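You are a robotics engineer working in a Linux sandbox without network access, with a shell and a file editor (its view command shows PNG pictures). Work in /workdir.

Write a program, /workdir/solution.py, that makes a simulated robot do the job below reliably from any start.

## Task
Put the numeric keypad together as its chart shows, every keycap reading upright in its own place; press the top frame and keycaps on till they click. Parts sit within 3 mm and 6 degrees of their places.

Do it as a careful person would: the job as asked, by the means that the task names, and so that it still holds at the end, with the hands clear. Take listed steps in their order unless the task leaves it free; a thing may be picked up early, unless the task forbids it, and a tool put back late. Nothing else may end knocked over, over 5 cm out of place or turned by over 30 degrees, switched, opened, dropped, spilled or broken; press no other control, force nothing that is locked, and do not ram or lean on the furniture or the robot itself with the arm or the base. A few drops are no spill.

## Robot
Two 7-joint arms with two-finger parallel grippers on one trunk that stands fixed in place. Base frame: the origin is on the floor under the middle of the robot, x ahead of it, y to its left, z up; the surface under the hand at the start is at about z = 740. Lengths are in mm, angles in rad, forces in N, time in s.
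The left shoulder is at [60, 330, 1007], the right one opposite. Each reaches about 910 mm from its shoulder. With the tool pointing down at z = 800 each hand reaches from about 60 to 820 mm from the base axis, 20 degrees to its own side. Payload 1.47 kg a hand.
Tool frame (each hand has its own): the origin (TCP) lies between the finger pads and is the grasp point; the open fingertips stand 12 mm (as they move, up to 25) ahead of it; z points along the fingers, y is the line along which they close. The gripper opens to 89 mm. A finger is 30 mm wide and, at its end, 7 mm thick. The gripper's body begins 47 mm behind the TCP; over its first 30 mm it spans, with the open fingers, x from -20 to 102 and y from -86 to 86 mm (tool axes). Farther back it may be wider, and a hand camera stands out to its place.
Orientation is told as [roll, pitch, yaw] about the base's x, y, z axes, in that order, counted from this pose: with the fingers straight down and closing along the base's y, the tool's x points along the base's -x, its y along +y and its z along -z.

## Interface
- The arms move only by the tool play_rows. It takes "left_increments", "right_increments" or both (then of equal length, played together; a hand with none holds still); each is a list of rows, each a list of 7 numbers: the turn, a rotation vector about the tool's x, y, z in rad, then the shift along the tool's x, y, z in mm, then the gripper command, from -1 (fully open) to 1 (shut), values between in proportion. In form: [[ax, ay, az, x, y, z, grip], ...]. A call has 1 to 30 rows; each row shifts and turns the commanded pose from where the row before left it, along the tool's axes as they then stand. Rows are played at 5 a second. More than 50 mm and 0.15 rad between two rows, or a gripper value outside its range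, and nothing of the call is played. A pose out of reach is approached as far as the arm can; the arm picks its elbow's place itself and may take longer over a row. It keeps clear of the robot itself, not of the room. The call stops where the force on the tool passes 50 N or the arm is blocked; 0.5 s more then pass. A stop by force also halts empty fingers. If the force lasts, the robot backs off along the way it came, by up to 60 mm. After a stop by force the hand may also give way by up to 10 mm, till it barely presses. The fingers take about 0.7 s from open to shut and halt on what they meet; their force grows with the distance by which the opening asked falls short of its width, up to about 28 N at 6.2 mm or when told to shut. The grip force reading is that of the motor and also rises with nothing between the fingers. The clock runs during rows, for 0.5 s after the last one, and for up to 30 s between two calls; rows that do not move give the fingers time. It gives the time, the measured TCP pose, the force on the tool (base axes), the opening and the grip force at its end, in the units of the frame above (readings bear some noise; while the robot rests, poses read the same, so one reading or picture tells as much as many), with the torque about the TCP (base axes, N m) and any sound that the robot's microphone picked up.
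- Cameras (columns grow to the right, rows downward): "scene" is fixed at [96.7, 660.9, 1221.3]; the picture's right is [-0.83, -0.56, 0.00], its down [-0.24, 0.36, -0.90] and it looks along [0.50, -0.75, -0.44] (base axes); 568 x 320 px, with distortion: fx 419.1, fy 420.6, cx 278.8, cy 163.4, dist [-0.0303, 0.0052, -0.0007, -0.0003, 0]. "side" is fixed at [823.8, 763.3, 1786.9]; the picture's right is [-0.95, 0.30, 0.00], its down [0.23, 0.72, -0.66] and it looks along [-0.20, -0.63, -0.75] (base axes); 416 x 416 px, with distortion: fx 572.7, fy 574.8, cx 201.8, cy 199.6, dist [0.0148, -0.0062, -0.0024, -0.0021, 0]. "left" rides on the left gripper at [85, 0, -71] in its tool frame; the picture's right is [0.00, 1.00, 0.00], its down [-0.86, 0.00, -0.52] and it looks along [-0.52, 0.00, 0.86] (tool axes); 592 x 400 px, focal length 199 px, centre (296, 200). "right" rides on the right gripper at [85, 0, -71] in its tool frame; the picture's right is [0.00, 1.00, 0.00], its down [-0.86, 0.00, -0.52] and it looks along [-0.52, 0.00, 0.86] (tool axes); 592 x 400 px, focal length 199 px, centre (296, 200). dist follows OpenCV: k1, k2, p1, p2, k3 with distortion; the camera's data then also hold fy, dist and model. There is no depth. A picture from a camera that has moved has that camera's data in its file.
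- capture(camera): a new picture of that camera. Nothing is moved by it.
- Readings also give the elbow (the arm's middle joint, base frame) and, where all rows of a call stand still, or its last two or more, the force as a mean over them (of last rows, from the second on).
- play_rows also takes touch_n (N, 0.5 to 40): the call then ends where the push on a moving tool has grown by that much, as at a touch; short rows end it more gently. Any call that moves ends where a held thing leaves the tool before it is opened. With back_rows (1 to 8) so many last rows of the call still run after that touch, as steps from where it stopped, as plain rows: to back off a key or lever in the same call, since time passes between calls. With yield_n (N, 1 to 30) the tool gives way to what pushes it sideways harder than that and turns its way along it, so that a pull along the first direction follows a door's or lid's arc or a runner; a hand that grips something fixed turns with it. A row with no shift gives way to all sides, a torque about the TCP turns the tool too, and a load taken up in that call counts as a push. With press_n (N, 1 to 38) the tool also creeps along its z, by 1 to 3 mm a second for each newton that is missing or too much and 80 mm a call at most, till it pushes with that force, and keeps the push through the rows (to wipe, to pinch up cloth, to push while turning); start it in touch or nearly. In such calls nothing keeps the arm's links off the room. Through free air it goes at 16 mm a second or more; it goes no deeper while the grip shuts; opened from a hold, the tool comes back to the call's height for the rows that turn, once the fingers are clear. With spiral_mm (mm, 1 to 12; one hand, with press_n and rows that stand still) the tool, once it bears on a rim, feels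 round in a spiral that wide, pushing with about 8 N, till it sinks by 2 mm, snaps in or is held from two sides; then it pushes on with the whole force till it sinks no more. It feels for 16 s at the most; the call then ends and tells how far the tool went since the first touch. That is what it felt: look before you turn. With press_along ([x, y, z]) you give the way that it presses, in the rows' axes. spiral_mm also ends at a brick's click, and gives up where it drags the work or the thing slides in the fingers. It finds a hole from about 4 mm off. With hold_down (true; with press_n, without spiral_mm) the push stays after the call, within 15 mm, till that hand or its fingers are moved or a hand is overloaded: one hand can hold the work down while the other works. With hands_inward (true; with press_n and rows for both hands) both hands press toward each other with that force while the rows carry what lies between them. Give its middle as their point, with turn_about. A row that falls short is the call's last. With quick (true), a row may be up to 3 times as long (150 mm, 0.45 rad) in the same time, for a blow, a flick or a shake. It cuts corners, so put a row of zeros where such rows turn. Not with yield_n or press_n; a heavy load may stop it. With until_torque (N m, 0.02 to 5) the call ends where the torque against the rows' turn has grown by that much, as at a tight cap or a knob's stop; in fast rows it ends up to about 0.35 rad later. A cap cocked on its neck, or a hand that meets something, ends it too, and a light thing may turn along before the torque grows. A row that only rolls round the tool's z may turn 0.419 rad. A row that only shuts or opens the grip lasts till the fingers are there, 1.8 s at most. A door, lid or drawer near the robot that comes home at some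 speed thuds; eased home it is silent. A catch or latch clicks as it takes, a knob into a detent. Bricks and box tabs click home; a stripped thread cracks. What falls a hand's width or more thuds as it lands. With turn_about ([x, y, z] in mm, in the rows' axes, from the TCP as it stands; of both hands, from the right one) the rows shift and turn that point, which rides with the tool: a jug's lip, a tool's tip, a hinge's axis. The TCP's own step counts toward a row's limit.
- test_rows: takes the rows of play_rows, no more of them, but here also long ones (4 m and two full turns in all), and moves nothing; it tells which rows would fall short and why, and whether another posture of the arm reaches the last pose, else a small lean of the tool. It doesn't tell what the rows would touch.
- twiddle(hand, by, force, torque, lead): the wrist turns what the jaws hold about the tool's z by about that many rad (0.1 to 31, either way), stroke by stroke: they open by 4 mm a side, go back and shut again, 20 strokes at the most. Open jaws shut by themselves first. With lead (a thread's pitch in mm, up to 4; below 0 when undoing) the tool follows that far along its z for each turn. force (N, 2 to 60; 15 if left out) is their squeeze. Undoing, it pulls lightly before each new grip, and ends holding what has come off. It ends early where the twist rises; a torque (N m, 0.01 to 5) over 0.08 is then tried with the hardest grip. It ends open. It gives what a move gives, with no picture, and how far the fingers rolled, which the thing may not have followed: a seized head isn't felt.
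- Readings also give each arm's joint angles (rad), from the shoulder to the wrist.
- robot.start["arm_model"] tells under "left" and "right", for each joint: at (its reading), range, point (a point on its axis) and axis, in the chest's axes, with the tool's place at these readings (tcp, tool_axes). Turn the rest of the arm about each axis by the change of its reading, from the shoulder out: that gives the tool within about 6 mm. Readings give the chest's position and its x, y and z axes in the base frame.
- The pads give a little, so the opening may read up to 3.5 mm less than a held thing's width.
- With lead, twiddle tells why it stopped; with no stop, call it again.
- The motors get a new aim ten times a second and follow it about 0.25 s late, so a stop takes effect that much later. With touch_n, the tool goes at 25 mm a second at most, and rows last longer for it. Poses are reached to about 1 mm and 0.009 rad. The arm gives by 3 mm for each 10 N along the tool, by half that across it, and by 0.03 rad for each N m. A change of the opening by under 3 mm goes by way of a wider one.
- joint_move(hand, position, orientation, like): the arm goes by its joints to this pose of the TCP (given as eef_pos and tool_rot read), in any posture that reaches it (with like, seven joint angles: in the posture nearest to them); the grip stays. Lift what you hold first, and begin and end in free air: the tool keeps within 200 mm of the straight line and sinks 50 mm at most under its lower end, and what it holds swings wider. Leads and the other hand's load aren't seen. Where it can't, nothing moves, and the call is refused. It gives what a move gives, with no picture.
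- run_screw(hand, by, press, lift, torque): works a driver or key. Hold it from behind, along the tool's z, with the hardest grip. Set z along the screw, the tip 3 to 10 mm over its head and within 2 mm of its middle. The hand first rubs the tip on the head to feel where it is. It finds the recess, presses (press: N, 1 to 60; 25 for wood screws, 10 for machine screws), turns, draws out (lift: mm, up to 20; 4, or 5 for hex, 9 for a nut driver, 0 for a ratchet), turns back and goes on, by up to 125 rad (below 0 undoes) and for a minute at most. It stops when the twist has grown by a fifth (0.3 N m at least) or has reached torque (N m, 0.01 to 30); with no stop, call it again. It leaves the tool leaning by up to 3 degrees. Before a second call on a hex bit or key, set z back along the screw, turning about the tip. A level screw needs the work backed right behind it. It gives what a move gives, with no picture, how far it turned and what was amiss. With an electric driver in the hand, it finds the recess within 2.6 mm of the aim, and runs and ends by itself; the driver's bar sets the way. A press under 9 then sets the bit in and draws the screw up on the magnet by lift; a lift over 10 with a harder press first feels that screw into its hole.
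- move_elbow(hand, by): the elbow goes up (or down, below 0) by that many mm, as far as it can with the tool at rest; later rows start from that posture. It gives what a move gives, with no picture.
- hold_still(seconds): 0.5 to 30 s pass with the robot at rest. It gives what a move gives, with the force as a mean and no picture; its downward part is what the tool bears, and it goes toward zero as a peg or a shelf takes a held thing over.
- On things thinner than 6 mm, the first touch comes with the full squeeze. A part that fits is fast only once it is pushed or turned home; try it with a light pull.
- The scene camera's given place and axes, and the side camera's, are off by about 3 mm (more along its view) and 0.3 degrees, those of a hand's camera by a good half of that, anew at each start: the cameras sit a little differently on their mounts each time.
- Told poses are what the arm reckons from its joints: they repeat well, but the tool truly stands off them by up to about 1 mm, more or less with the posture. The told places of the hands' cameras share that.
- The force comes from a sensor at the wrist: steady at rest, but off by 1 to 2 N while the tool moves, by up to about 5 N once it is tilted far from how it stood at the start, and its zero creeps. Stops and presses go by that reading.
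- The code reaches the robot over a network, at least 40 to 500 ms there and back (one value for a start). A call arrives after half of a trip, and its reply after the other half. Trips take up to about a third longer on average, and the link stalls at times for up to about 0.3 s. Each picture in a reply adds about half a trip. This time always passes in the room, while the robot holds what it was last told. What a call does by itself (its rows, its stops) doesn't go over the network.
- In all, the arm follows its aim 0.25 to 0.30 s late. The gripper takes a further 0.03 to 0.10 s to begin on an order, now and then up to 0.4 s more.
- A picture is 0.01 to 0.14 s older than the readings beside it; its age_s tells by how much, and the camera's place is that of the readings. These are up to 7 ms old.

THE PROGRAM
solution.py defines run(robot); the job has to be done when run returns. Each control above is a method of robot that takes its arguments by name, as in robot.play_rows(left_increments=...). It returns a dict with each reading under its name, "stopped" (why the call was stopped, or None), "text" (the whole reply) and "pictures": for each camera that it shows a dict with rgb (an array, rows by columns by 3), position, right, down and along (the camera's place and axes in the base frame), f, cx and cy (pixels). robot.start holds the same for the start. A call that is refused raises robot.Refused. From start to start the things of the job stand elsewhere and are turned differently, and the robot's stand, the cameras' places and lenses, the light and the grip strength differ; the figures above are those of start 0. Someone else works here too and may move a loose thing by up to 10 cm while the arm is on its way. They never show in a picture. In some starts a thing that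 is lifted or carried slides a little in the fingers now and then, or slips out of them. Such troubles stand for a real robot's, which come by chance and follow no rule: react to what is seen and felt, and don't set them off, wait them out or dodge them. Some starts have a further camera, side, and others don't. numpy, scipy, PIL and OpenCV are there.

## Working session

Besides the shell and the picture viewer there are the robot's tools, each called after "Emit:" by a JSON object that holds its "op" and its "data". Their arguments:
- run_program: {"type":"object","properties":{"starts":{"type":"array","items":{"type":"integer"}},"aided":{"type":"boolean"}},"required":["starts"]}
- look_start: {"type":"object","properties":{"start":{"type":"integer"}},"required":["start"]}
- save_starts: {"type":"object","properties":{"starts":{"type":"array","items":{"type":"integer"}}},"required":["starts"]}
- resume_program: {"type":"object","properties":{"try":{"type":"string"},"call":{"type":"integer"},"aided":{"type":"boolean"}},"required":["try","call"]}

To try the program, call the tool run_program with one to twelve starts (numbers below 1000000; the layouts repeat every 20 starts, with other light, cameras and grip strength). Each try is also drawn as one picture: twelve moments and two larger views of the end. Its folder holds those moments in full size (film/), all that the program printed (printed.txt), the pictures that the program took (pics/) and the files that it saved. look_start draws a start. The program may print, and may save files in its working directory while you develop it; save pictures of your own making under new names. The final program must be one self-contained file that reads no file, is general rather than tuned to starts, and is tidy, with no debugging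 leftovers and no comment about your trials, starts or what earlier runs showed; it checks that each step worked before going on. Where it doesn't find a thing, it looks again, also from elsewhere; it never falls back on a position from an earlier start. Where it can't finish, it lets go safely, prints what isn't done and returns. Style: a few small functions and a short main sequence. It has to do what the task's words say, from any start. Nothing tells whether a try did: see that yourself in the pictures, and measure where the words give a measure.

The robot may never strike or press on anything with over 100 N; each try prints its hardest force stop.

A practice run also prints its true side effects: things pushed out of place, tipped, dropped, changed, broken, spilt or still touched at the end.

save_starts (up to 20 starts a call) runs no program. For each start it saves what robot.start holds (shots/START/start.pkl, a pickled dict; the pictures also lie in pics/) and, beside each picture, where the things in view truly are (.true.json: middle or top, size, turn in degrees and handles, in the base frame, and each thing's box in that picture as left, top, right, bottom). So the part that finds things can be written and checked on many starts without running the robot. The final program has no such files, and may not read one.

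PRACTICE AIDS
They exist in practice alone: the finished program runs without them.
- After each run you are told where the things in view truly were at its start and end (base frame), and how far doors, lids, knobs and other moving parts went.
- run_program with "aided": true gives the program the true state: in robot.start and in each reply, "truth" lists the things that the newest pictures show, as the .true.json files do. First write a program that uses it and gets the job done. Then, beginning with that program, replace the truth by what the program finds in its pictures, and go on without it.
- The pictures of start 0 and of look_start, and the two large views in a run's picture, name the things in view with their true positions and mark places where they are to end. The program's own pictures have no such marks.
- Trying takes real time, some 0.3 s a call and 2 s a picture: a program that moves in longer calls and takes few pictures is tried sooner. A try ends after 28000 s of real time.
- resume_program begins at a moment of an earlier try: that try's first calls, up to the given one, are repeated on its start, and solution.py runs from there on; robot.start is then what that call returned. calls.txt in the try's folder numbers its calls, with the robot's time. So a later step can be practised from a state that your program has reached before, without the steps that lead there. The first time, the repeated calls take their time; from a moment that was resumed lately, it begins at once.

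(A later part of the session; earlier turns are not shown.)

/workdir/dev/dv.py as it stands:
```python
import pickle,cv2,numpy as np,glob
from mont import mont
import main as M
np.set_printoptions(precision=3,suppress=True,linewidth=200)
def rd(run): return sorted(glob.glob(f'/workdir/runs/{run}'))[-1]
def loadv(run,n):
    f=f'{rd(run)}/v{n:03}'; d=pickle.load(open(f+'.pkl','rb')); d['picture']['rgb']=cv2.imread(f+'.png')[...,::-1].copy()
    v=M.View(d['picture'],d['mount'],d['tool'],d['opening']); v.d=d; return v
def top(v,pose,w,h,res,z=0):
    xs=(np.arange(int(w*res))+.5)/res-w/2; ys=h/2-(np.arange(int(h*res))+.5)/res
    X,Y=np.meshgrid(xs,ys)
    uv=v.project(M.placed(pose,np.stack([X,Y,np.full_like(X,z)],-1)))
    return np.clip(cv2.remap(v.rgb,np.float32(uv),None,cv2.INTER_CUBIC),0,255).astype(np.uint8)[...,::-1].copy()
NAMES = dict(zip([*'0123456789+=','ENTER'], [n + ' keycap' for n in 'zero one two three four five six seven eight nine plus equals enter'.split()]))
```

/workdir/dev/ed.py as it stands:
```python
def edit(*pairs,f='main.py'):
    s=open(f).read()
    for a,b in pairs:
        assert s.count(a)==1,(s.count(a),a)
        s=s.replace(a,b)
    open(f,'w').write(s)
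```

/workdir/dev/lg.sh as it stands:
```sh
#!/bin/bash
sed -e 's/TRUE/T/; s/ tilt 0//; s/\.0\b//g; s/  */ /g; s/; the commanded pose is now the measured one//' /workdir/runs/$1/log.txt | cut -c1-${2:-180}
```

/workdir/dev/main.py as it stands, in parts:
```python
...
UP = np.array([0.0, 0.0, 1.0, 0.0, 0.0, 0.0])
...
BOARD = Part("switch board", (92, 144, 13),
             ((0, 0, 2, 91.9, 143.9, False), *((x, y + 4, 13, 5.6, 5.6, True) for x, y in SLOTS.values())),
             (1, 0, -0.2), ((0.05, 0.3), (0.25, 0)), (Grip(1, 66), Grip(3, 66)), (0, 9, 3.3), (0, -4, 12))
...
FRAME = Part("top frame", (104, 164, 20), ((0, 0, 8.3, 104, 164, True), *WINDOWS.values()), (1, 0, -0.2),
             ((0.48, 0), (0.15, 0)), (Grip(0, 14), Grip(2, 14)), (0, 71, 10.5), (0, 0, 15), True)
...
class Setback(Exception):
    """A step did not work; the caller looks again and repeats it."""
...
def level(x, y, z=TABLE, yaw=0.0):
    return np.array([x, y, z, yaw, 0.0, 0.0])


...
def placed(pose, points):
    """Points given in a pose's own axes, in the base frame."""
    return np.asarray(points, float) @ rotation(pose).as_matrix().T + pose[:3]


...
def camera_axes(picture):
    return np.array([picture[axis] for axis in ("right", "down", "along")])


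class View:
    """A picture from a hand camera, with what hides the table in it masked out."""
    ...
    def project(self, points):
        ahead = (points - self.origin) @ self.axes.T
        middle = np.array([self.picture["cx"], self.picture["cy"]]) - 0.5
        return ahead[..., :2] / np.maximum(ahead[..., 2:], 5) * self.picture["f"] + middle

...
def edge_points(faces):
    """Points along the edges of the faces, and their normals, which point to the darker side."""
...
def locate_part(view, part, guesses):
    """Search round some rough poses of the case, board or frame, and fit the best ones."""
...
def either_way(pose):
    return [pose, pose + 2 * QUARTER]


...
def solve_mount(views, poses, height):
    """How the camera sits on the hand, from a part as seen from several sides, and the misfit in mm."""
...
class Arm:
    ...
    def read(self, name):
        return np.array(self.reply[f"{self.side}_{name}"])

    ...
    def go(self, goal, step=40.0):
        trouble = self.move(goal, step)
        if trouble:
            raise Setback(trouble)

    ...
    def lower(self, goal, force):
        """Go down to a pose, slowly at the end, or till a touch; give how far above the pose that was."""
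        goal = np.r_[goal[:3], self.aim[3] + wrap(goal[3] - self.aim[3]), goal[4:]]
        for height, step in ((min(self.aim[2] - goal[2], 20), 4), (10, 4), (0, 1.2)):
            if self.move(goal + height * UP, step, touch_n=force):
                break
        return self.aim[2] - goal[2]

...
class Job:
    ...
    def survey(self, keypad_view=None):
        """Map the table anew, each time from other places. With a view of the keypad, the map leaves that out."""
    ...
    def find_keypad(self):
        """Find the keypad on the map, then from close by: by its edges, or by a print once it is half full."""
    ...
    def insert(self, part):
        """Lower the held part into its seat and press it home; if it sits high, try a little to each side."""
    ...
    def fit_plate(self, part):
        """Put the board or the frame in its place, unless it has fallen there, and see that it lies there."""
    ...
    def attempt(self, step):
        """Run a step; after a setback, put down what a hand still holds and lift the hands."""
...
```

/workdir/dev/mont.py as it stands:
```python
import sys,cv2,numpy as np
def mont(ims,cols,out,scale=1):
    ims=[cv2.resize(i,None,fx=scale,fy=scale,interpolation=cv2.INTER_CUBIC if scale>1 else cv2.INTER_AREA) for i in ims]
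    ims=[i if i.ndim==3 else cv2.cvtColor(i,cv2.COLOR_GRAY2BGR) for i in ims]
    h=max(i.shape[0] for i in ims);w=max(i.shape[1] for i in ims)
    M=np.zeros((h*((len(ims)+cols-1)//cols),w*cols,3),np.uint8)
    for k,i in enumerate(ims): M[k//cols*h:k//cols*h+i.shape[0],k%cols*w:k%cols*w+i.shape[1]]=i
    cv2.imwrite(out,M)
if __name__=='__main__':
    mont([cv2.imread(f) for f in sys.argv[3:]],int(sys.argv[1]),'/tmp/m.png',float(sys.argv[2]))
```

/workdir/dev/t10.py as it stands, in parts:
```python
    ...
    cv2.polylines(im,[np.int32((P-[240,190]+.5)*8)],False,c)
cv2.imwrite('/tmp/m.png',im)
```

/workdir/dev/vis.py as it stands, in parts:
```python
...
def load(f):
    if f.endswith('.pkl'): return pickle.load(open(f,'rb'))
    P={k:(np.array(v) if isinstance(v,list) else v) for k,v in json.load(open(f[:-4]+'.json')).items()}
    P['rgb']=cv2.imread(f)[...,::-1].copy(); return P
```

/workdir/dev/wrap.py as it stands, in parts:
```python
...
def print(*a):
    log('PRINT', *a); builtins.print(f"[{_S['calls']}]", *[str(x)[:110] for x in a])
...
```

Emit:
{"op": "resume_program", "data": {"try": "032_start223", "call": 40, "aided": true}}

```text
start 223: the program ran to its end; ended at 69 s after 3 calls; force stops 0; side effects: kp board is still touched; picture: runs/033_start223/film.png
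truly, at the start (base frame, mm): keypad case middle [591.0, -272.0, 749.0], turned -99.0 degrees; switch board middle [390.0, -432.0, 746.0], turned -174.0 degrees; top frame middle [599.0, -588.0, 750.0], turned 151.0 degrees; seven keycap middle [492.0, -25.0, 746.0], turned 135.0 degrees; eight keycap middle [571.0, -68.0, 746.0], turned 131.0 degrees; nine keycap middle [573.0, -166.0, 746.0], turned -99.0 degrees; four keycap middle [462.0, -121.0, 746.0], turned 23.0 degrees; five keycap middle [583.0, -115.0, 746.0], turned 15.0 degrees; six keycap middle [647.0, -180.0, 746.0], turned 47.0 degrees; one keycap middle [797.0, 29.0, 746.0], turned -44.0 degrees; two keycap middle [648.0, -124.0, 746.0], turned 161.0 degrees; three keycap middle [432.0, -57.0, 746.0], turned 69.0 degrees; zero keycap middle [547.0, 129.0, 746.0], turned 132.0 degrees; plus keycap middle [708.0, 117.0, 746.0], turned 77.0 degrees; equals keycap middle [609.0, 23.0, 746.0], turned -129.0 degrees; enter keycap middle [629.0, -25.0, 746.0], turned -160.0 degrees
truly, at the end (base frame, mm): keypad case middle [591.0, -272.0, 749.0], turned -99.0 degrees; switch board middle [389.0, -432.0, 766.0], turned -174.0 degrees; top frame middle [599.0, -588.0, 750.0], turned 151.0 degrees; seven keycap middle [492.0, -25.0, 746.0], turned 135.0 degrees; eight keycap middle [571.0, -68.0, 746.0], turned 131.0 degrees; nine keycap middle [573.0, -166.0, 746.0], turned -99.0 degrees; four keycap middle [462.0, -121.0, 746.0], turned 23.0 degrees; five keycap middle [583.0, -115.0, 746.0], turned 15.0 degrees; six keycap middle [647.0, -180.0, 746.0], turned 47.0 degrees; one keycap middle [797.0, 29.0, 746.0], turned -44.0 degrees; two keycap middle [648.0, -124.0, 746.0], turned 161.0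 degrees; three keycap middle [432.0, -57.0, 746.0], turned 69.0 degrees; zero keycap middle [547.0, 129.0, 746.0], turned 132.0 degrees; plus keycap middle [708.0, 117.0, 746.0], turned 77.0 degrees; equals keycap middle [609.0, 23.0, 746.0], turned -129.0 degrees; enter keycap middle [629.0, -25.0, 746.0], turned -160.0 degrees
start 65.0 [391.6, -442.2, 768.0] [-0.01, 0.002, 1.672] [0.1, -0.6, 7.6] [0.01, -0.42, 0.01] 62.0 24.2 [125.9, -337.0, 1297.0] [0.525, 0.063, -0.831, 2.691, 0.122, 0.401, 1.054] None None [([394.0, -432.0, 747.0], -174.0, 1)]
0 66.5 [389.4, -441.8, 772.4] [0.007, 0.002, 1.67] [0.3, 0.0, -0.5] [0.0, 0.05, 0.01] 57.6 23.9 [119.8, -341.1, 1298.1] [0.531, 0.038, -0.845, 2.686, 0.058, 0.436, 1.105] None None [([389.0, -432.0, 750.0], -174.0, 0)]
1 67.6 [389.4, -441.5, 780.4] [0.006, 0.002, 1.67] [-0.1, 0.0, -0.8] [0.0, -0.02, 0.0] 57.6 23.9 [109.0, -348.0, 1300.0] [0.525, -0.005, -0.853, 2.684, -0.016, 0.464, 1.159] None None [([389.0, -432.0, 758.0], -174.0, 0)]
2 68.7 [388.9, -441.4, 789.2] [0.007, 0.002, 1.672] [-0.2, 0.2, -0.4] [-0.03, -0.03, 0.0] 57.6 23.8 [97.1, -355.1, 1301.1] [0.513, -0.051, -0.852, 2.683, -0.089, 0.499, 1.211] None None [([389.0, -432.0, 766.0], -174.0, 0)]
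```

```bash
cd /workdir; cat > solution.py <<'EOF'
def show(tag, r):
    t = {x['name']: x for x in r.get('truth') or []}
    print(tag, r['clock'], r['right_eef_pos'], r['right_tool_rot'], r['right_ft_force'], r['right_torque'], r['right_opening'], r['right_grip_force'], r['right_elbow'], r['right_joint angles'], r.get('heard'), r['stopped'], [(t[n]['centre'], t[n]['yaw'], t[n]['tilt']) for n in ('switch board',) if n in t])
def run(robot):
    show('start', robot.start)
    print(robot.start['text'][:300])
    show('stay', robot.play_rows(right_increments=[[0,0,0,0,0,0,1-2*76/89]]))
EOF
python3 - <<'EOF'
import pickle
s=pickle.load(open('/workdir/shots/3/start.pkl','rb'))
m=s['arm_model']['right']
print([j['range'] for j in m['joints']] if 'joints' in m else m.keys())
import json
for n in ('031','037','041'):
    print(json.load(open(f'/workdir/runs/032_start223/pics/{n}_right.json'))['position'])
EOF
```

```text
dict_keys(['at', 'range', 'point', 'axis', 'slides', 'tcp', 'tool_axes'])
[631.1, -271.3, 885.9]
[573.3, -311.5, 885.4]
[372.2, -469.5, 884.8]
```

Emit:
{"op": "resume_program", "data": {"try": "032_start223", "call": 39, "aided": true}}

```text
start 223: the program ran to its end; ended at 64 s after 1 calls; force stops 0; side effects: none; picture: runs/034_start223/film.png
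truly, at the start (base frame, mm): keypad case middle [591.0, -272.0, 749.0], turned -99.0 degrees; switch board middle [390.0, -432.0, 746.0], turned -174.0 degrees; top frame middle [599.0, -588.0, 750.0], turned 151.0 degrees; seven keycap middle [492.0, -25.0, 746.0], turned 135.0 degrees; eight keycap middle [571.0, -68.0, 746.0], turned 131.0 degrees; nine keycap middle [573.0, -166.0, 746.0], turned -99.0 degrees; four keycap middle [462.0, -121.0, 746.0], turned 23.0 degrees; five keycap middle [583.0, -115.0, 746.0], turned 15.0 degrees; six keycap middle [647.0, -180.0, 746.0], turned 47.0 degrees; one keycap middle [797.0, 29.0, 746.0], turned -44.0 degrees; two keycap middle [648.0, -124.0, 746.0], turned 161.0 degrees; three keycap middle [432.0, -57.0, 746.0], turned 69.0 degrees; zero keycap middle [547.0, 129.0, 746.0], turned 132.0 degrees; plus keycap middle [708.0, 117.0, 746.0], turned 77.0 degrees; equals keycap middle [609.0, 23.0, 746.0], turned -129.0 degrees; enter keycap middle [629.0, -25.0, 746.0], turned -160.0 degrees
truly, at the end (base frame, mm): keypad case middle [591.0, -272.0, 749.0], turned -99.0 degrees; switch board middle [390.0, -432.0, 746.0], turned -174.0 degrees; top frame middle [599.0, -588.0, 750.0], turned 151.0 degrees; seven keycap middle [492.0, -25.0, 746.0], turned 135.0 degrees; eight keycap middle [571.0, -68.0, 746.0], turned 131.0 degrees; nine keycap middle [573.0, -166.0, 746.0], turned -99.0 degrees; four keycap middle [462.0, -121.0, 746.0], turned 23.0 degrees; five keycap middle [583.0, -115.0, 746.0], turned 15.0 degrees; six keycap middle [647.0, -180.0, 746.0], turned 47.0 degrees; one keycap middle [797.0, 29.0, 746.0], turned -44.0 degrees; two keycap middle [648.0, -124.0, 746.0], turned 161.0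 degrees; three keycap middle [432.0, -57.0, 746.0], turned 69.0 degrees; zero keycap middle [547.0, 129.0, 746.0], turned 132.0 degrees; plus keycap middle [708.0, 117.0, 746.0], turned 77.0 degrees; equals keycap middle [609.0, 23.0, 746.0], turned -129.0 degrees; enter keycap middle [629.0, -25.0, 746.0], turned -160.0 degrees
start 63.3 [389.1, -441.7, 765.0] [0.0, 0.002, 1.669] [-0.2, 0.2, 0.1] [-0.03, -0.03, 0.01] 76.0 0.1 [129.0, -335.1, 1297.1] [0.524, 0.075, -0.826, 2.691, 0.136, 0.401, 1.047] None None [([390.0, -432.0, 746.0], -174.0, 0)]
clock: 63.3
left_eef_pos: [539.6, 389.7, 999.6]
left_tool_rot: [0.004, 0.004, 1.572]
left_ft_force: [0.1, -0.1, 0.1]
left_torque: [0.01, 0.02, 0.0]
left_opening: 88.8
left_grip_force: 0.1
left_joint angles: [0.26, 0.031, -0.391, 1.913, 0.016, 1.204, -1.705]
left_elbow: [120.8, 334.1, 1298.0]
right_e
stay 64.2 [389.0, -441.7, 764.9] [0.0, 0.002, 1.671] [-0.4, 0.3, 0.1] [-0.04, -0.05, 0.01] 76.0 0.0 [129.0, -335.1, 1297.1] [0.524, 0.075, -0.826, 2.691, 0.136, 0.401, 1.047] None None [([390.0, -432.0, 746.0], -174.0, 0)]
```

```bash
cd /workdir; python3 - <<'EOF'
import pickle
s=pickle.load(open('/workdir/shots/3/start.pkl','rb'))
print(s['arm_model']['right']['range'])
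EOF
cat > solution.py <<'EOF'
def show(tag, r):
    t = {x['name']: x for x in r.get('truth') or []}
    print(tag, r['clock'], r['right_eef_pos'], r['right_tool_rot'], r['right_ft_force'], r['right_torque'], r['right_opening'], r['right_joint angles'][3], r['stopped'], [(t[n]['centre'], t[n]['tilt']) for n in ('switch board',) if n in t])
def run(robot):
    show('start', robot.start)
    g = 1-2*76/89
    show('down', robot.play_rows(right_increments=[[0,0,0,0,0,1,g]]*6, touch_n=4))
    for k in range(6):
        show('down', robot.play_rows(right_increments=[[0,0,0,0,0,1,g]], touch_n=4))
EOF
```

```text
[[-3.05433, 3.05433], [-2.02458, 2.05949], [-3.05433, 3.05433], [-0.05236, 3.15905], [-3.05433, 3.05433], [-1.65806, 3.10669], [-3.05433, 3.05433]]
```

Emit:
{"op": "resume_program", "data": {"try": "032_start223", "call": 38, "aided": true}}

```text
start 223: the program ran to its end; ended at 68 s after 7 calls; force stops 0; side effects: none; picture: runs/035_start223/film.png
truly, at the start (base frame, mm): keypad case middle [591.0, -272.0, 749.0], turned -99.0 degrees; switch board middle [390.0, -432.0, 746.0], turned -174.0 degrees; top frame middle [599.0, -588.0, 750.0], turned 151.0 degrees; seven keycap middle [492.0, -25.0, 746.0], turned 135.0 degrees; eight keycap middle [571.0, -68.0, 746.0], turned 131.0 degrees; nine keycap middle [573.0, -166.0, 746.0], turned -99.0 degrees; four keycap middle [462.0, -121.0, 746.0], turned 23.0 degrees; five keycap middle [583.0, -115.0, 746.0], turned 15.0 degrees; six keycap middle [647.0, -180.0, 746.0], turned 47.0 degrees; one keycap middle [797.0, 29.0, 746.0], turned -44.0 degrees; two keycap middle [648.0, -124.0, 746.0], turned 161.0 degrees; three keycap middle [432.0, -57.0, 746.0], turned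 69.0 degrees; zero keycap middle [547.0, 129.0, 746.0], turned 132.0 degrees; plus keycap middle [708.0, 117.0, 746.0], turned 77.0 degrees; equals keycap middle [609.0, 23.0, 746.0], turned -129.0 degrees; enter keycap middle [629.0, -25.0, 746.0], turned -160.0 degrees
truly, at the end (base frame, mm): keypad case middle [591.0, -272.0, 749.0], turned -99.0 degrees; switch board middle [390.0, -432.0, 746.0], turned -174.0 degrees; top frame middle [599.0, -588.0, 750.0], turned 151.0 degrees; seven keycap middle [492.0, -25.0, 746.0], turned 135.0 degrees; eight keycap middle [571.0, -68.0, 746.0], turned 131.0 degrees; nine keycap middle [573.0, -166.0, 746.0], turned -99.0 degrees; four keycap middle [462.0, -121.0, 746.0], turned 23.0 degrees; five keycap middle [583.0, -115.0, 746.0], turned 15.0 degrees; six keycap middle [647.0, -180.0, 746.0], turned 47.0 degrees; one keycap middle [797.0, 29.0, 746.0], turned -44.0 degrees; two keycap middle [648.0, -124.0, 746.0], turned 161.0 degrees; three keycap middle [432.0, -57.0, 746.0], turned 69.0 degrees; zero keycap middle [547.0, 129.0, 746.0], turned 132.0 degrees; plus keycap middle [708.0, 117.0, 746.0], turned 77.0 degrees; equals keycap middle [609.0, 23.0, 746.0], turned -129.0 degrees; enter keycap middle [629.0, -25.0, 746.0], turned -160.0 degrees
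start 60.9 [389.0, -441.8, 774.6] [0.0, 0.002, 1.67] [-0.2, 0.0, 0.2] [0.0, -0.02, 0.01] 76.0 2.691 None [([390.0, -432.0, 746.0], 0)]
down 62.7 [389.1, -441.8, 768.3] [0.0, 0.002, 1.669] [-0.1, 0.3, 0.1] [-0.04, -0.01, 0.01] 76.0 2.693 None [([390.0, -432.0, 746.0], 0)]
down 63.6 [388.8, -442.0, 767.3] [0.0, 0.002, 1.669] [-0.2, 0.0, 0.1] [0.01, -0.02, 0.01] 76.0 2.693 None [([390.0, -432.0, 746.0], 0)]
down 64.4 [388.8, -441.9, 766.0] [0.0, 0.002, 1.671] [-0.2, 0.1, 0.2] [-0.02, -0.03, 0.01] 76.0 2.693 None [([390.0, -432.0, 746.0], 0)]
down 65.3 [388.7, -441.6, 765.2] [0.0, 0.002, 1.671] [0.2, 0.1, -0.3] [0.0, 0.02, 0.01] 76.0 2.693 None [([390.0, -432.0, 746.0], 0)]
down 66.2 [388.7, -441.8, 765.2] [0.0, 0.002, 1.671] [0.2, 0.0, 0.2] [-0.01, 0.04, 0.01] 76.0 2.693 None [([390.0, -432.0, 746.0], 0)]
down 67.0 [389.0, -441.9, 763.8] [0.0, 0.002, 1.668] [0.0, 0.3, 0.4] [-0.05, 0.0, 0.01] 76.0 2.691 None [([390.0, -432.0, 746.0], 0)]
down 67.9 [388.7, -442.1, 762.9] [0.0, 0.002, 1.67] [-0.3, -0.1, 0.1] [0.01, -0.04, 0.01] 76.0 2.691 None [([390.0, -432.0, 746.0], 0)]
```

```bash
cd /workdir/dev; cat >> dv.py <<'EOF'
import json
from scipy.spatial.transform import Rotation
def loadp(run,name,mount=np.zeros(6),opening=27):
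    f=f'{rd(run)}/pics/{name}'; P=json.load(open(f+'.json')); P['rgb']=cv2.imread(f+'.png')[...,::-1].copy()
    for k in ('position','right','down','along'): P[k]=np.array(P[k])
    C=np.array([[0,1,0],[-.857,0,-.515],[-.515,0,.857]])
    R=M.camera_axes(P).T@C
    tool=np.r_[P['position']-R@[85,0,-71],Rotation.from_matrix(R@M.DOWN).as_euler('ZYX')]
    return M.View(P,mount,tool,opening)
EOF
cat > /tmp/t.py <<'EOF'
import sys; sys.path.insert(0,'/workdir/dev')
from dv import *
r='032_start223'
print(open(rd(r)+'/pics/025_right.json').read()[:400])
vs=[loadp(r,n+'_right') for n in ('025','031','037')]
g=M.level(591,-272,740,np.radians(-99))
ps=[M.locate_part(v,M.CASE,M.either_way(g)) for v in vs]
for p in ps: print(p)
m,c,mis=M.solve_mount(vs,[p[0] for p in ps],0); print(m,c,mis)
v=loadp(r,'041_right',m)
p,s=M.locate_part(v,M.BOARD,[M.level(390,-432,740,np.radians(-174))]); print(p,s)
ims=[]
for v,part,P in ((vs[1],M.CASE,c),(v,M.BOARD,p)):
    im=cv2.resize(v.picture['rgb'][...,::-1].copy(),None,fx=2,fy=2,interpolation=cv2.INTER_CUBIC)
    for u in v.project(M.placed(P,M.edge_points(part.faces)[0])): cv2.circle(im,tuple(np.int32(u*2+1)),1,(0,0,255),-1)
    ims.append(im[:560,280:920])
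mont(ims,2,'/tmp/m.png')
EOF
python3 /tmp/t.py
```

```text
{"position": [566.1, -245.5, 885.9], "right": [0.7725, 0.6349, -0.0011], "down": [0.5426, -0.6594, 0.5205], "along": [0.3297, -0.4027, -0.8538], "f": 198.8, "cx": 296.0, "cy": 200.0, "age_s": 0.02}
(array([ 592.058, -274.07 ,  737.398,   -1.73 ,   -0.004,   -0.   ]), np.float64(0.9867549668874173))
(array([ 588.419, -274.01 ,  737.518,   -1.729,   -0.004,   -0.004]), np.float64(0.9946524064171123))
(array([ 590.633, -271.028,  737.576,   -1.73 ,   -0.004,   -0.001]), np.float64(0.9583333333333334))
[-0.7   -0.183 -3.085 -0.001  0.    -0.   ] [ 590.325 -273.025  740.      -1.73     0.       0.   ] 0.1752843691481497
[ 389.306 -432.481  741.052   -3.04    -0.004    0.002] 0.9741379310344828
```

View /tmp/m.png

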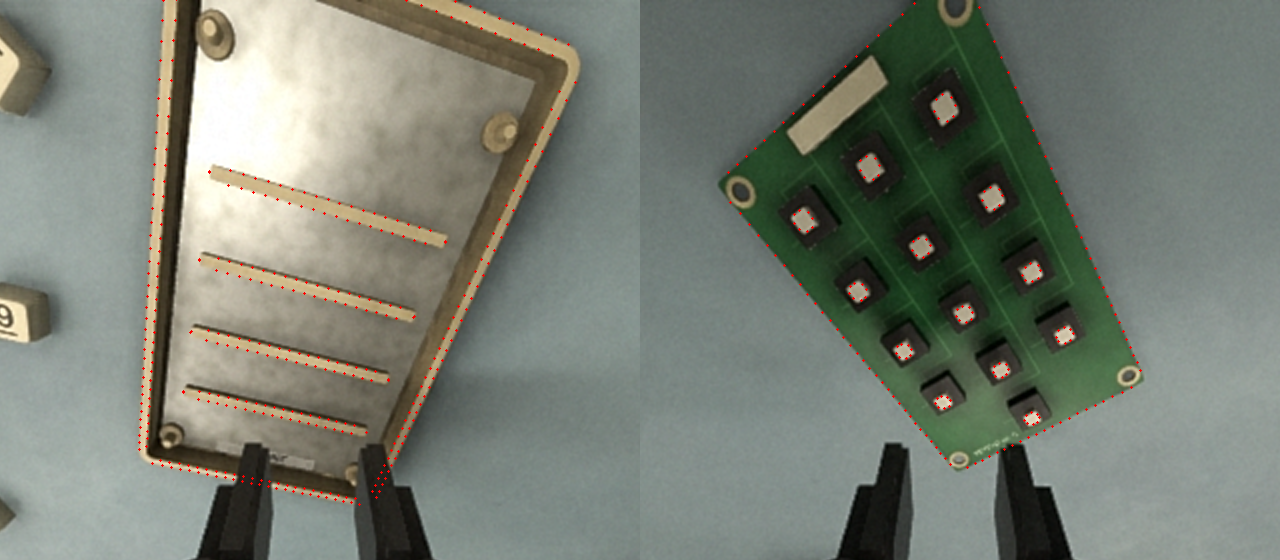

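```bash
cd /workdir; cat > solution.py <<'EOF'
def show(tag, r):
    t = {x['name']: x for x in r.get('truth') or []}
    print(tag, r['clock'], r['right_eef_pos'], r['right_ft_force'], r['right_torque'], r['right_opening'], (r['stopped'] or '')[:20], [(t[n]['centre'], t[n]['tilt']) for n in ('switch board',) if n in t])
def run(robot):
    g = 1-2*76/89
    show('down', robot.play_rows(right_increments=[[0,0,0,0,0,1.2,g]]*10, touch_n=3))
    show('up', robot.play_rows(right_increments=[[0,0,0,0,0,-3,g]]))
    show('shut', robot.play_rows(right_increments=[[0,0,0,0,0,0,1]]))
    show('lift', robot.play_rows(right_increments=[[0,0,0,0,0,-10,1]]*4))
EOF
```

```text
(no output)
```

Emit:
{"op": "resume_program", "data": {"try": "032_start223", "call": 39, "aided": true}}

```text
start 223: the program ran to its end; ended at 70 s after 4 calls; force stops 0; side effects: kp board is still touched; picture: runs/036_start223/film.png
truly, at the start (base frame, mm): keypad case middle [591.0, -272.0, 749.0], turned -99.0 degrees; switch board middle [390.0, -432.0, 746.0], turned -174.0 degrees; top frame middle [599.0, -588.0, 750.0], turned 151.0 degrees; seven keycap middle [492.0, -25.0, 746.0], turned 135.0 degrees; eight keycap middle [571.0, -68.0, 746.0], turned 131.0 degrees; nine keycap middle [573.0, -166.0, 746.0], turned -99.0 degrees; four keycap middle [462.0, -121.0, 746.0], turned 23.0 degrees; five keycap middle [583.0, -115.0, 746.0], turned 15.0 degrees; six keycap middle [647.0, -180.0, 746.0], turned 47.0 degrees; one keycap middle [797.0, 29.0, 746.0], turned -44.0 degrees; two keycap middle [648.0, -124.0, 746.0], turned 161.0 degrees; three keycap middle [432.0, -57.0, 746.0], turned 69.0 degrees; zero keycap middle [547.0, 129.0, 746.0],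 turned 132.0 degrees; plus keycap middle [708.0, 117.0, 746.0], turned 77.0 degrees; equals keycap middle [609.0, 23.0, 746.0], turned -129.0 degrees; enter keycap middle [629.0, -25.0, 746.0], turned -160.0 degrees
truly, at the end (base frame, mm): keypad case middle [591.0, -272.0, 749.0], turned -99.0 degrees; switch board middle [389.0, -433.0, 787.0], turned -174.0 degrees; top frame middle [599.0, -588.0, 750.0], turned 151.0 degrees; seven keycap middle [492.0, -25.0, 746.0], turned 135.0 degrees; eight keycap middle [571.0, -68.0, 746.0], turned 131.0 degrees; nine keycap middle [573.0, -166.0, 746.0], turned -99.0 degrees; four keycap middle [462.0, -121.0, 746.0], turned 23.0 degrees; five keycap middle [583.0, -115.0, 746.0], turned 15.0 degrees; six keycap middle [647.0, -180.0, 746.0], turned 47.0 degrees; one keycap middle [797.0, 29.0, 746.0], turned -44.0 degrees; two keycap middle [648.0, -124.0, 746.0], turned 161.0 degrees; three keycap middle [432.0, -57.0, 746.0], turned 69.0 degrees; zero keycap middle [547.0, 129.0, 746.0], turned 132.0 degrees; plus keycap middle [708.0, 117.0, 746.0], turned 77.0 degrees; equals keycap middle [609.0, 23.0, 746.0], turned -129.0 degrees; enter keycap middle [629.0, -25.0, 746.0], turned -160.0 degrees
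down 65.5 [389.5, -441.5, 757.9] [0.1, 0.0, 0.6] [0.01, 0.05, 0.01] 76.0 stopped in row 8 (ri [([390.0, -432.0, 746.0], 0)]
up 66.4 [389.0, -441.8, 760.7] [0.0, 0.2, -0.1] [-0.03, 0.01, 0.0] 76.0  [([390.0, -432.0, 746.0], 0)]
shut 68.0 [388.7, -441.7, 760.9] [-0.1, 0.2, 0.2] [-0.02, -0.03, 0.0] 66.0  [([389.0, -432.0, 747.0], 0)]
lift 69.4 [388.9, -442.0, 801.0] [-0.2, 0.1, -0.6] [-0.02, -0.02, 0.0] 66.0  [([389.0, -433.0, 787.0], 0)]
```

```bash
cd /workdir/dev; cat > /tmp/e7.py <<'EOF'
import sys; sys.path.insert(0,'/workdir/dev')
from ed import edit
edit(
('''        if arm.lower(tool, 4) > slack:
            raise Setback(f"the fingers met something beside {part.name}")
''','''        if part is BOARD:  # its switches leave little to hold, so the fingertips feel for its face
            above = arm.lower(tool - 9 * UP, 4) - 6
            arm.go(arm.aim + 3.3 * UP)
        else:
            above = arm.lower(tool, 4)
        if above > slack:
            raise Setback(f"the fingers met something beside {part.name}")
'''),
)
EOF
python3 /tmp/e7.py; grep -h "picked right switch" ../runs/0[12]*/log.txt | grep -v "0  0  0\]" | cut -c1-90; grep -l "picked right switch board \[.*0\.[0-9]* *\] tool" ../runs/0[12]*/log.txt
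cat > plates.py <<'EOF'
# ---- stop after the plates (development only)
def run(robot):
    job = Job(robot)
    def work():
        job.survey()
        if job.case is None: job.find_keypad()
        for part in (BOARD, FRAME):
            if part not in job.done: job.fit_plate(part)
    for _ in range(6):
        if FRAME not in job.done: job.attempt(work)
EOF
cat main.py wrap.py plates.py > ../solution.py
```

```text
[41 64s] picked right switch board tool (551.1,-227.3,764.7|155.2,0.0,0.1) op 66.1 27.9  T
[43 64s] picked right switch board tool (596.1,-232.2,763.5|-149.4,0.4,-0.1) op 66.1 27.8 
[43 65s] picked right switch board tool (670.8,-403.8,764.4|-151.5,0.1,0.1) op 66.0 21.0  
[87 128s] picked right switch board tool (670.8,-402.7,764.1|-151.4,0.2,0.4) op 66.0 21.3 
[129 187s] picked right switch board tool (671.1,-402.3,763.4|-150.9,-0.2,0.1) op 66.0 20.
[171 245s] picked right switch board tool (671.3,-403.0,764.3|-151.2,0.1,0.2) op 66.0 20.7
[214 307s] picked right switch board tool (671.9,-403.2,764.0|-150.9,-0.1,0.1) op 66.0 20.
[39 65s] picked right switch board tool (562.2,-232.7,763.4|155.3,0.0,0.0) op 66.1 27.9  T
[41 64s] picked right switch board tool (607.5,-225.6,763.4|-149.4,0.0,0.0) op 66.1 28.0  
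[41 64s] picked right switch board tool (658.6,-409.4,763.4|-151.6,0.0,0.0) op 66.0 20.4  
[85 123s] picked right switch board tool (655.1,-410.8,763.2|-151.9,0.0,0.0) op 66.0 21.9 
[132 188s] picked right switch board tool (655.7,-411.7,763.3|-152.4,0.0,0.0) op 66.0 21.1
[179 256s] picked right switch board tool (656.4,-409.6,763.3|-152.4,0.0,0.0) op 66.0 20.8
[41 66s] picked right switch board tool (500.3,-293.7,763.3|-179.5,0.0,0.0) op 66.0 27.9  
[88 136s] picked right switch board tool (501.7,-294.7,763.2|-179.1,0.0,0.0) op 66.0 27.8 
[135 204s] picked right switch board tool (500.6,-294.8,763.4|-179.2,0.0,0.0) op 66.0 27.9
[211 315s] picked right switch board tool (563.0,-302.7,763.3|-179.1,0.0,0.0) op 66.0 27.9
```

Emit:
{"op": "run_program", "data": {"starts": [221,222,223], "aided": true}}

```text
start 221: the program ran to its end; ended at 163 s after 89 calls; force stops 0; side effects: none; picture: runs/037_start221/film.png
truly, at the start (base frame, mm): keypad case middle [532.0, -147.0, 749.0], turned -177.0 degrees; switch board middle [589.0, -306.0, 746.0], turned -88.0 degrees; top frame middle [542.0, -503.0, 750.0], turned -123.0 degrees; seven keycap middle [647.0, -112.0, 746.0], turned -143.0 degrees; eight keycap middle [526.0, 105.0, 746.0], turned 36.0 degrees; nine keycap middle [678.0, -28.0, 746.0], turned -11.0 degrees; four keycap middle [610.0, 101.0, 746.0], turned -27.0 degrees; five keycap middle [657.0, 87.0, 746.0], turned -146.0 degrees; six keycap middle [425.0, 129.0, 746.0], turned -15.0 degrees; one keycap middle [379.0, -127.0, 746.0], turned 38.0 degrees; two keycap middle [685.0, 38.0, 746.0], turned 107.0 degrees; three keycap middle [446.0, -275.0, 746.0], turned -5.0 degrees; zero keycap middle [646.0, 172.0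, 746.0], turned 6.0 degrees; plus keycap middle [497.0, 194.0, 746.0], turned 22.0 degrees; equals keycap middle [704.0, 136.0, 746.0], turned 74.0 degrees; enter keycap middle [584.0, -19.0, 746.0], turned -32.0 degrees
truly, at the end (base frame, mm): keypad case middle [532.0, -147.0, 749.0], turned -178.0 degrees; switch board middle [532.0, -143.0, 758.0], turned -178.0 degrees; top frame middle [532.0, -147.0, 765.0], turned -177.0 degrees; seven keycap middle [647.0, -112.0, 746.0], turned -143.0 degrees; eight keycap middle [526.0, 105.0, 746.0], turned 36.0 degrees; nine keycap middle [678.0, -28.0, 746.0], turned -11.0 degrees; four keycap middle [610.0, 101.0, 746.0], turned -27.0 degrees; five keycap middle [657.0, 87.0, 746.0], turned -146.0 degrees; six keycap middle [425.0, 129.0, 746.0], turned -15.0 degrees; one keycap middle [379.0, -127.0, 746.0], turned 38.0 degrees; two keycap middle [685.0, 38.0, 746.0], turned 107.0 degrees; three keycap middle [446.0, -275.0, 746.0], turned -5.0 degrees; zero keycap middle [646.0, 172.0, 746.0], turned 6.0 degrees; plus keycap middle [497.0, 194.0, 746.0], turned 22.0 degrees; equals keycap middle [704.0, 136.0, 746.0], turned 74.0 degrees; enter keycap middle [584.0, -19.0, 746.0], turned -32.0 degrees

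start 222: the program ran to its end; ended at 147 s after 87 calls; force stops 0; side effects: none; picture: runs/037_start222/film.png
truly, at the start (base frame, mm): keypad case middle [572.0, -160.0, 749.0], turned -90.0 degrees; switch board middle [476.0, -284.0, 746.0], turned -101.0 degrees; top frame middle [650.0, -355.0, 750.0], turned -14.0 degrees; seven keycap middle [401.0, -122.0, 746.0], turned -36.0 degrees; eight keycap middle [690.0, -99.0, 746.0], turned -79.0 degrees; nine keycap middle [731.0, 49.0, 746.0], turned -2.0 degrees; four keycap middle [642.0, -72.0, 746.0], turned 160.0 degrees; five keycap middle [671.0, 60.0, 746.0], turned -22.0 degrees; six keycap middle [432.0, -82.0, 746.0], turned -124.0 degrees; one keycap middle [604.0, 225.0, 746.0], turned 93.0 degrees; two keycap middle [572.0, 97.0, 746.0], turned -35.0 degrees; three keycap middle [629.0, 178.0, 746.0], turned 143.0 degrees; zero keycap middle [432.0, 71.0, 746.0], turned -100.0 degrees; plus keycap middle [524.0, -45.0, 746.0], turned -159.0 degrees; equals keycap middle [618.0, 50.0, 746.0], turned -23.0 degrees; enter keycap middle [581.0, 0.0, 746.0], turned -150.0 degrees
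truly, at the end (base frame, mm): keypad case middle [572.0, -160.0, 749.0], turned -90.0 degrees; switch board middle [569.0, -160.0, 758.0], turned -90.0 degrees; top frame middle [572.0, -160.0, 765.0], turned -90.0 degrees; seven keycap middle [401.0, -122.0, 746.0], turned -36.0 degrees; eight keycap middle [690.0, -99.0, 746.0], turned -79.0 degrees; nine keycap middle [731.0, 49.0, 746.0], turned -2.0 degrees; four keycap middle [642.0, -72.0, 746.0], turned 160.0 degrees; five keycap middle [671.0, 60.0, 746.0], turned -22.0 degrees; six keycap middle [432.0, -82.0, 746.0], turned -124.0 degrees; one keycap middle [604.0, 225.0, 746.0], turned 93.0 degrees; two keycap middle [572.0, 97.0, 746.0], turned -35.0 degrees; three keycap middle [629.0, 178.0, 746.0], turned 143.0 degrees; zero keycap middle [432.0, 71.0, 746.0], turned -100.0 degrees; plus keycap middle [524.0, -45.0, 746.0], turned -159.0 degrees; equals keycap middle [618.0, 50.0, 746.0], turned -23.0 degrees; enter keycap middle [581.0, 0.0, 746.0], turned -150.0 degrees

start 223: the program ran to its end; ended at 197 s after 127 calls; force stops 0; side effects: none; picture: runs/037_start223/film.png
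truly, at the start (base frame, mm): keypad case middle [591.0, -272.0, 749.0], turned -99.0 degrees; switch board middle [390.0, -432.0, 746.0], turned -174.0 degrees; top frame middle [599.0, -588.0, 750.0], turned 151.0 degrees; seven keycap middle [492.0, -25.0, 746.0], turned 135.0 degrees; eight keycap middle [571.0, -68.0, 746.0], turned 131.0 degrees; nine keycap middle [573.0, -166.0, 746.0], turned -99.0 degrees; four keycap middle [462.0, -121.0, 746.0], turned 23.0 degrees; five keycap middle [583.0, -115.0, 746.0], turned 15.0 degrees; six keycap middle [647.0, -180.0, 746.0], turned 47.0 degrees; one keycap middle [797.0, 29.0, 746.0], turned -44.0 degrees; two keycap middle [648.0, -124.0, 746.0], turned 161.0 degrees; three keycap middle [432.0, -57.0, 746.0], turned 69.0 degrees; zero keycap middle [547.0, 129.0, 746.0], turned 132.0 degrees; plus keycap middle [708.0, 117.0, 746.0], turned 77.0 degrees; equals keycap middle [609.0, 23.0, 746.0], turned -129.0 degrees; enter keycap middle [629.0, -25.0, 746.0], turned -160.0 degrees
truly, at the end (base frame, mm): keypad case middle [590.0, -273.0, 749.0], turned -99.0 degrees; switch board middle [586.0, -272.0, 758.0], turned -99.0 degrees; top frame middle [590.0, -273.0, 765.0], turned -99.0 degrees; seven keycap middle [492.0, -25.0, 746.0], turned 135.0 degrees; eight keycap middle [571.0, -68.0, 746.0], turned 131.0 degrees; nine keycap middle [573.0, -166.0, 746.0], turned -99.0 degrees; four keycap middle [462.0, -121.0, 746.0], turned 23.0 degrees; five keycap middle [583.0, -115.0, 746.0], turned 15.0 degrees; six keycap middle [647.0, -180.0, 746.0], turned 47.0 degrees; one keycap middle [797.0, 29.0, 746.0], turned -44.0 degrees; two keycap middle [648.0, -124.0, 746.0], turned 161.0 degrees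; three keycap middle [432.0, -57.0, 746.0], turned 69.0 degrees; zero keycap middle [547.0, 129.0, 746.0], turned 132.0 degrees; plus keycap middle [708.0, 117.0, 746.0], turned 77.0 degrees; equals keycap middle [609.0, 23.0, 746.0], turned -129.0 degrees; enter keycap middle [629.0, -25.0, 746.0], turned -160.0 degrees
[78] setback: stopped in row 3 (right hand): the held thing left the tool; the commanded pose is now the measured one
```

```bash
cd /workdir/dev; for s in 221 222 223; do ./lg.sh 037_start$s 130 | grep -E "picked|held|insert|press_n" | sed 's/ T .*//; s/ case .*//; s/ seat .*//; s/.yield_n.: 2//' | cut -d']' -f2-; done; sed -n '/def fit_plate/,/def fit_keycap/p' main.py | head -3; cp main.py main_v8.py; cp main.py ../solution.py
```

```text
 picked right switch board [ 3 66 0 0 0] tool (597.8,-306.2,801.9|-178.2,0.2,0.2) op 66 27.7
 held 10 switch board (8.8,0,-21.2|90.1,0.5,-0.3) op 66
 insert switch board h=0.5 op 66
 call right {'press_n': 6, } (532.5,-151.4,773.7|92.3,0.2,0.3) F [-1.6 -0.9 7.6] [0. 0.22] op 66 27.7 None 
 picked right top frame [ 0 14 0 0 0] tool (602.5,-542.4,815.6|-123.3,0.2,-0.1) op 14 27.4
 held 14 top frame (0,-71.3,-35.2|-0,-0.3,0.1) op 14
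 insert top frame h=0.5 op 14
 call right {'press_n': 11, } (535.3,-218.3,790.4|-177.4,0.3,-0.4) F [-1.3 -0.5 11.1] [-0.1 0.03] op 14 28.4 
 picked right switch board [ 3 66 0 0 0] tool (484.1,-287.8,801.7|169.7,0.1,0.4) op 66 27.8
 held 10 switch board (8.5,-0.3,-20.9|89.8,0.3,-0.2) op 66
 insert switch board h=0.5 op 66
 call right {'press_n': 6, } (577,-159.9,773.3|-179.8,0.5,0.4) F [-3.3 -0.3 7.7] [-0.26 -0.26] op 66 27.9 None
 picked right top frame [ 2 14 0 0 0] tool (667.1,-285.8,815.4|166.2,-0.1,0.1) op 14 28.3
 held 14 top frame (-0.5,70.7,-35.8|-180,-0.1,-0.2) op 14
 insert top frame h=-0.2 op 14
 call right {'press_n': 11, } (642.9,-160.6,790.8|90.1,-0.1,0.2) F [-1.6 -0.7 10.4] [ 0.01 -0.08] op 14 28.7 
 picked right switch board [ 3 66 0 0 0] tool (389.6,-442.1,801.9|95.7,0.1,0.2) op 66 24.3
 held 10 switch board (9.7,-0.3,-19.3|89.8,-0.1,-0) op 66
 insert switch board h=6.7 op 66
 insert switch board h=0.6 op 66
 call right {'press_n': 6, } (595.3,-274.1,771.8|171.4,0,0.2) F [0.5 0.7 4.5] [-0.08 -0.04] op 66 23.6 None 
 picked right top frame [ 0 14 0 0 0] tool (563.7,-650,815.6|150.5,-0.4,0.1) op 14 23.6
 call right {} (659.8,-283.7,815.2|-98.9,0,0) F [-0.7 0. 0.5] [ 0. -0.09] op 0 19 stopped in row 3 (right hand): the held
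 PRINT setback: stopped in row 3 (right hand): the held thing left the tool
 picked right top frame [ 0 14 0 0 0] tool (644,-295,836.8|-96,-0.2,-0.2) op 14 24.3
 held 21 top frame (-1.3,-70.5,-35.2|-0.3,0.2,0.2) op 14
 insert top frame h=-0.6 op 14
 call right {'press_n': 11, } (659.6,-284.5,789.4|-99,-0.3,-0.4) F [-2.9 0.1 11.5] [-0.13 0. ] op 14 23.8 No
    def fit_plate(self, part):
        """Put the board or the frame in its place, unless it has fallen there, and see that it lies there."""
        arm, guess = self.right, self.table.rough_pose(part)
```

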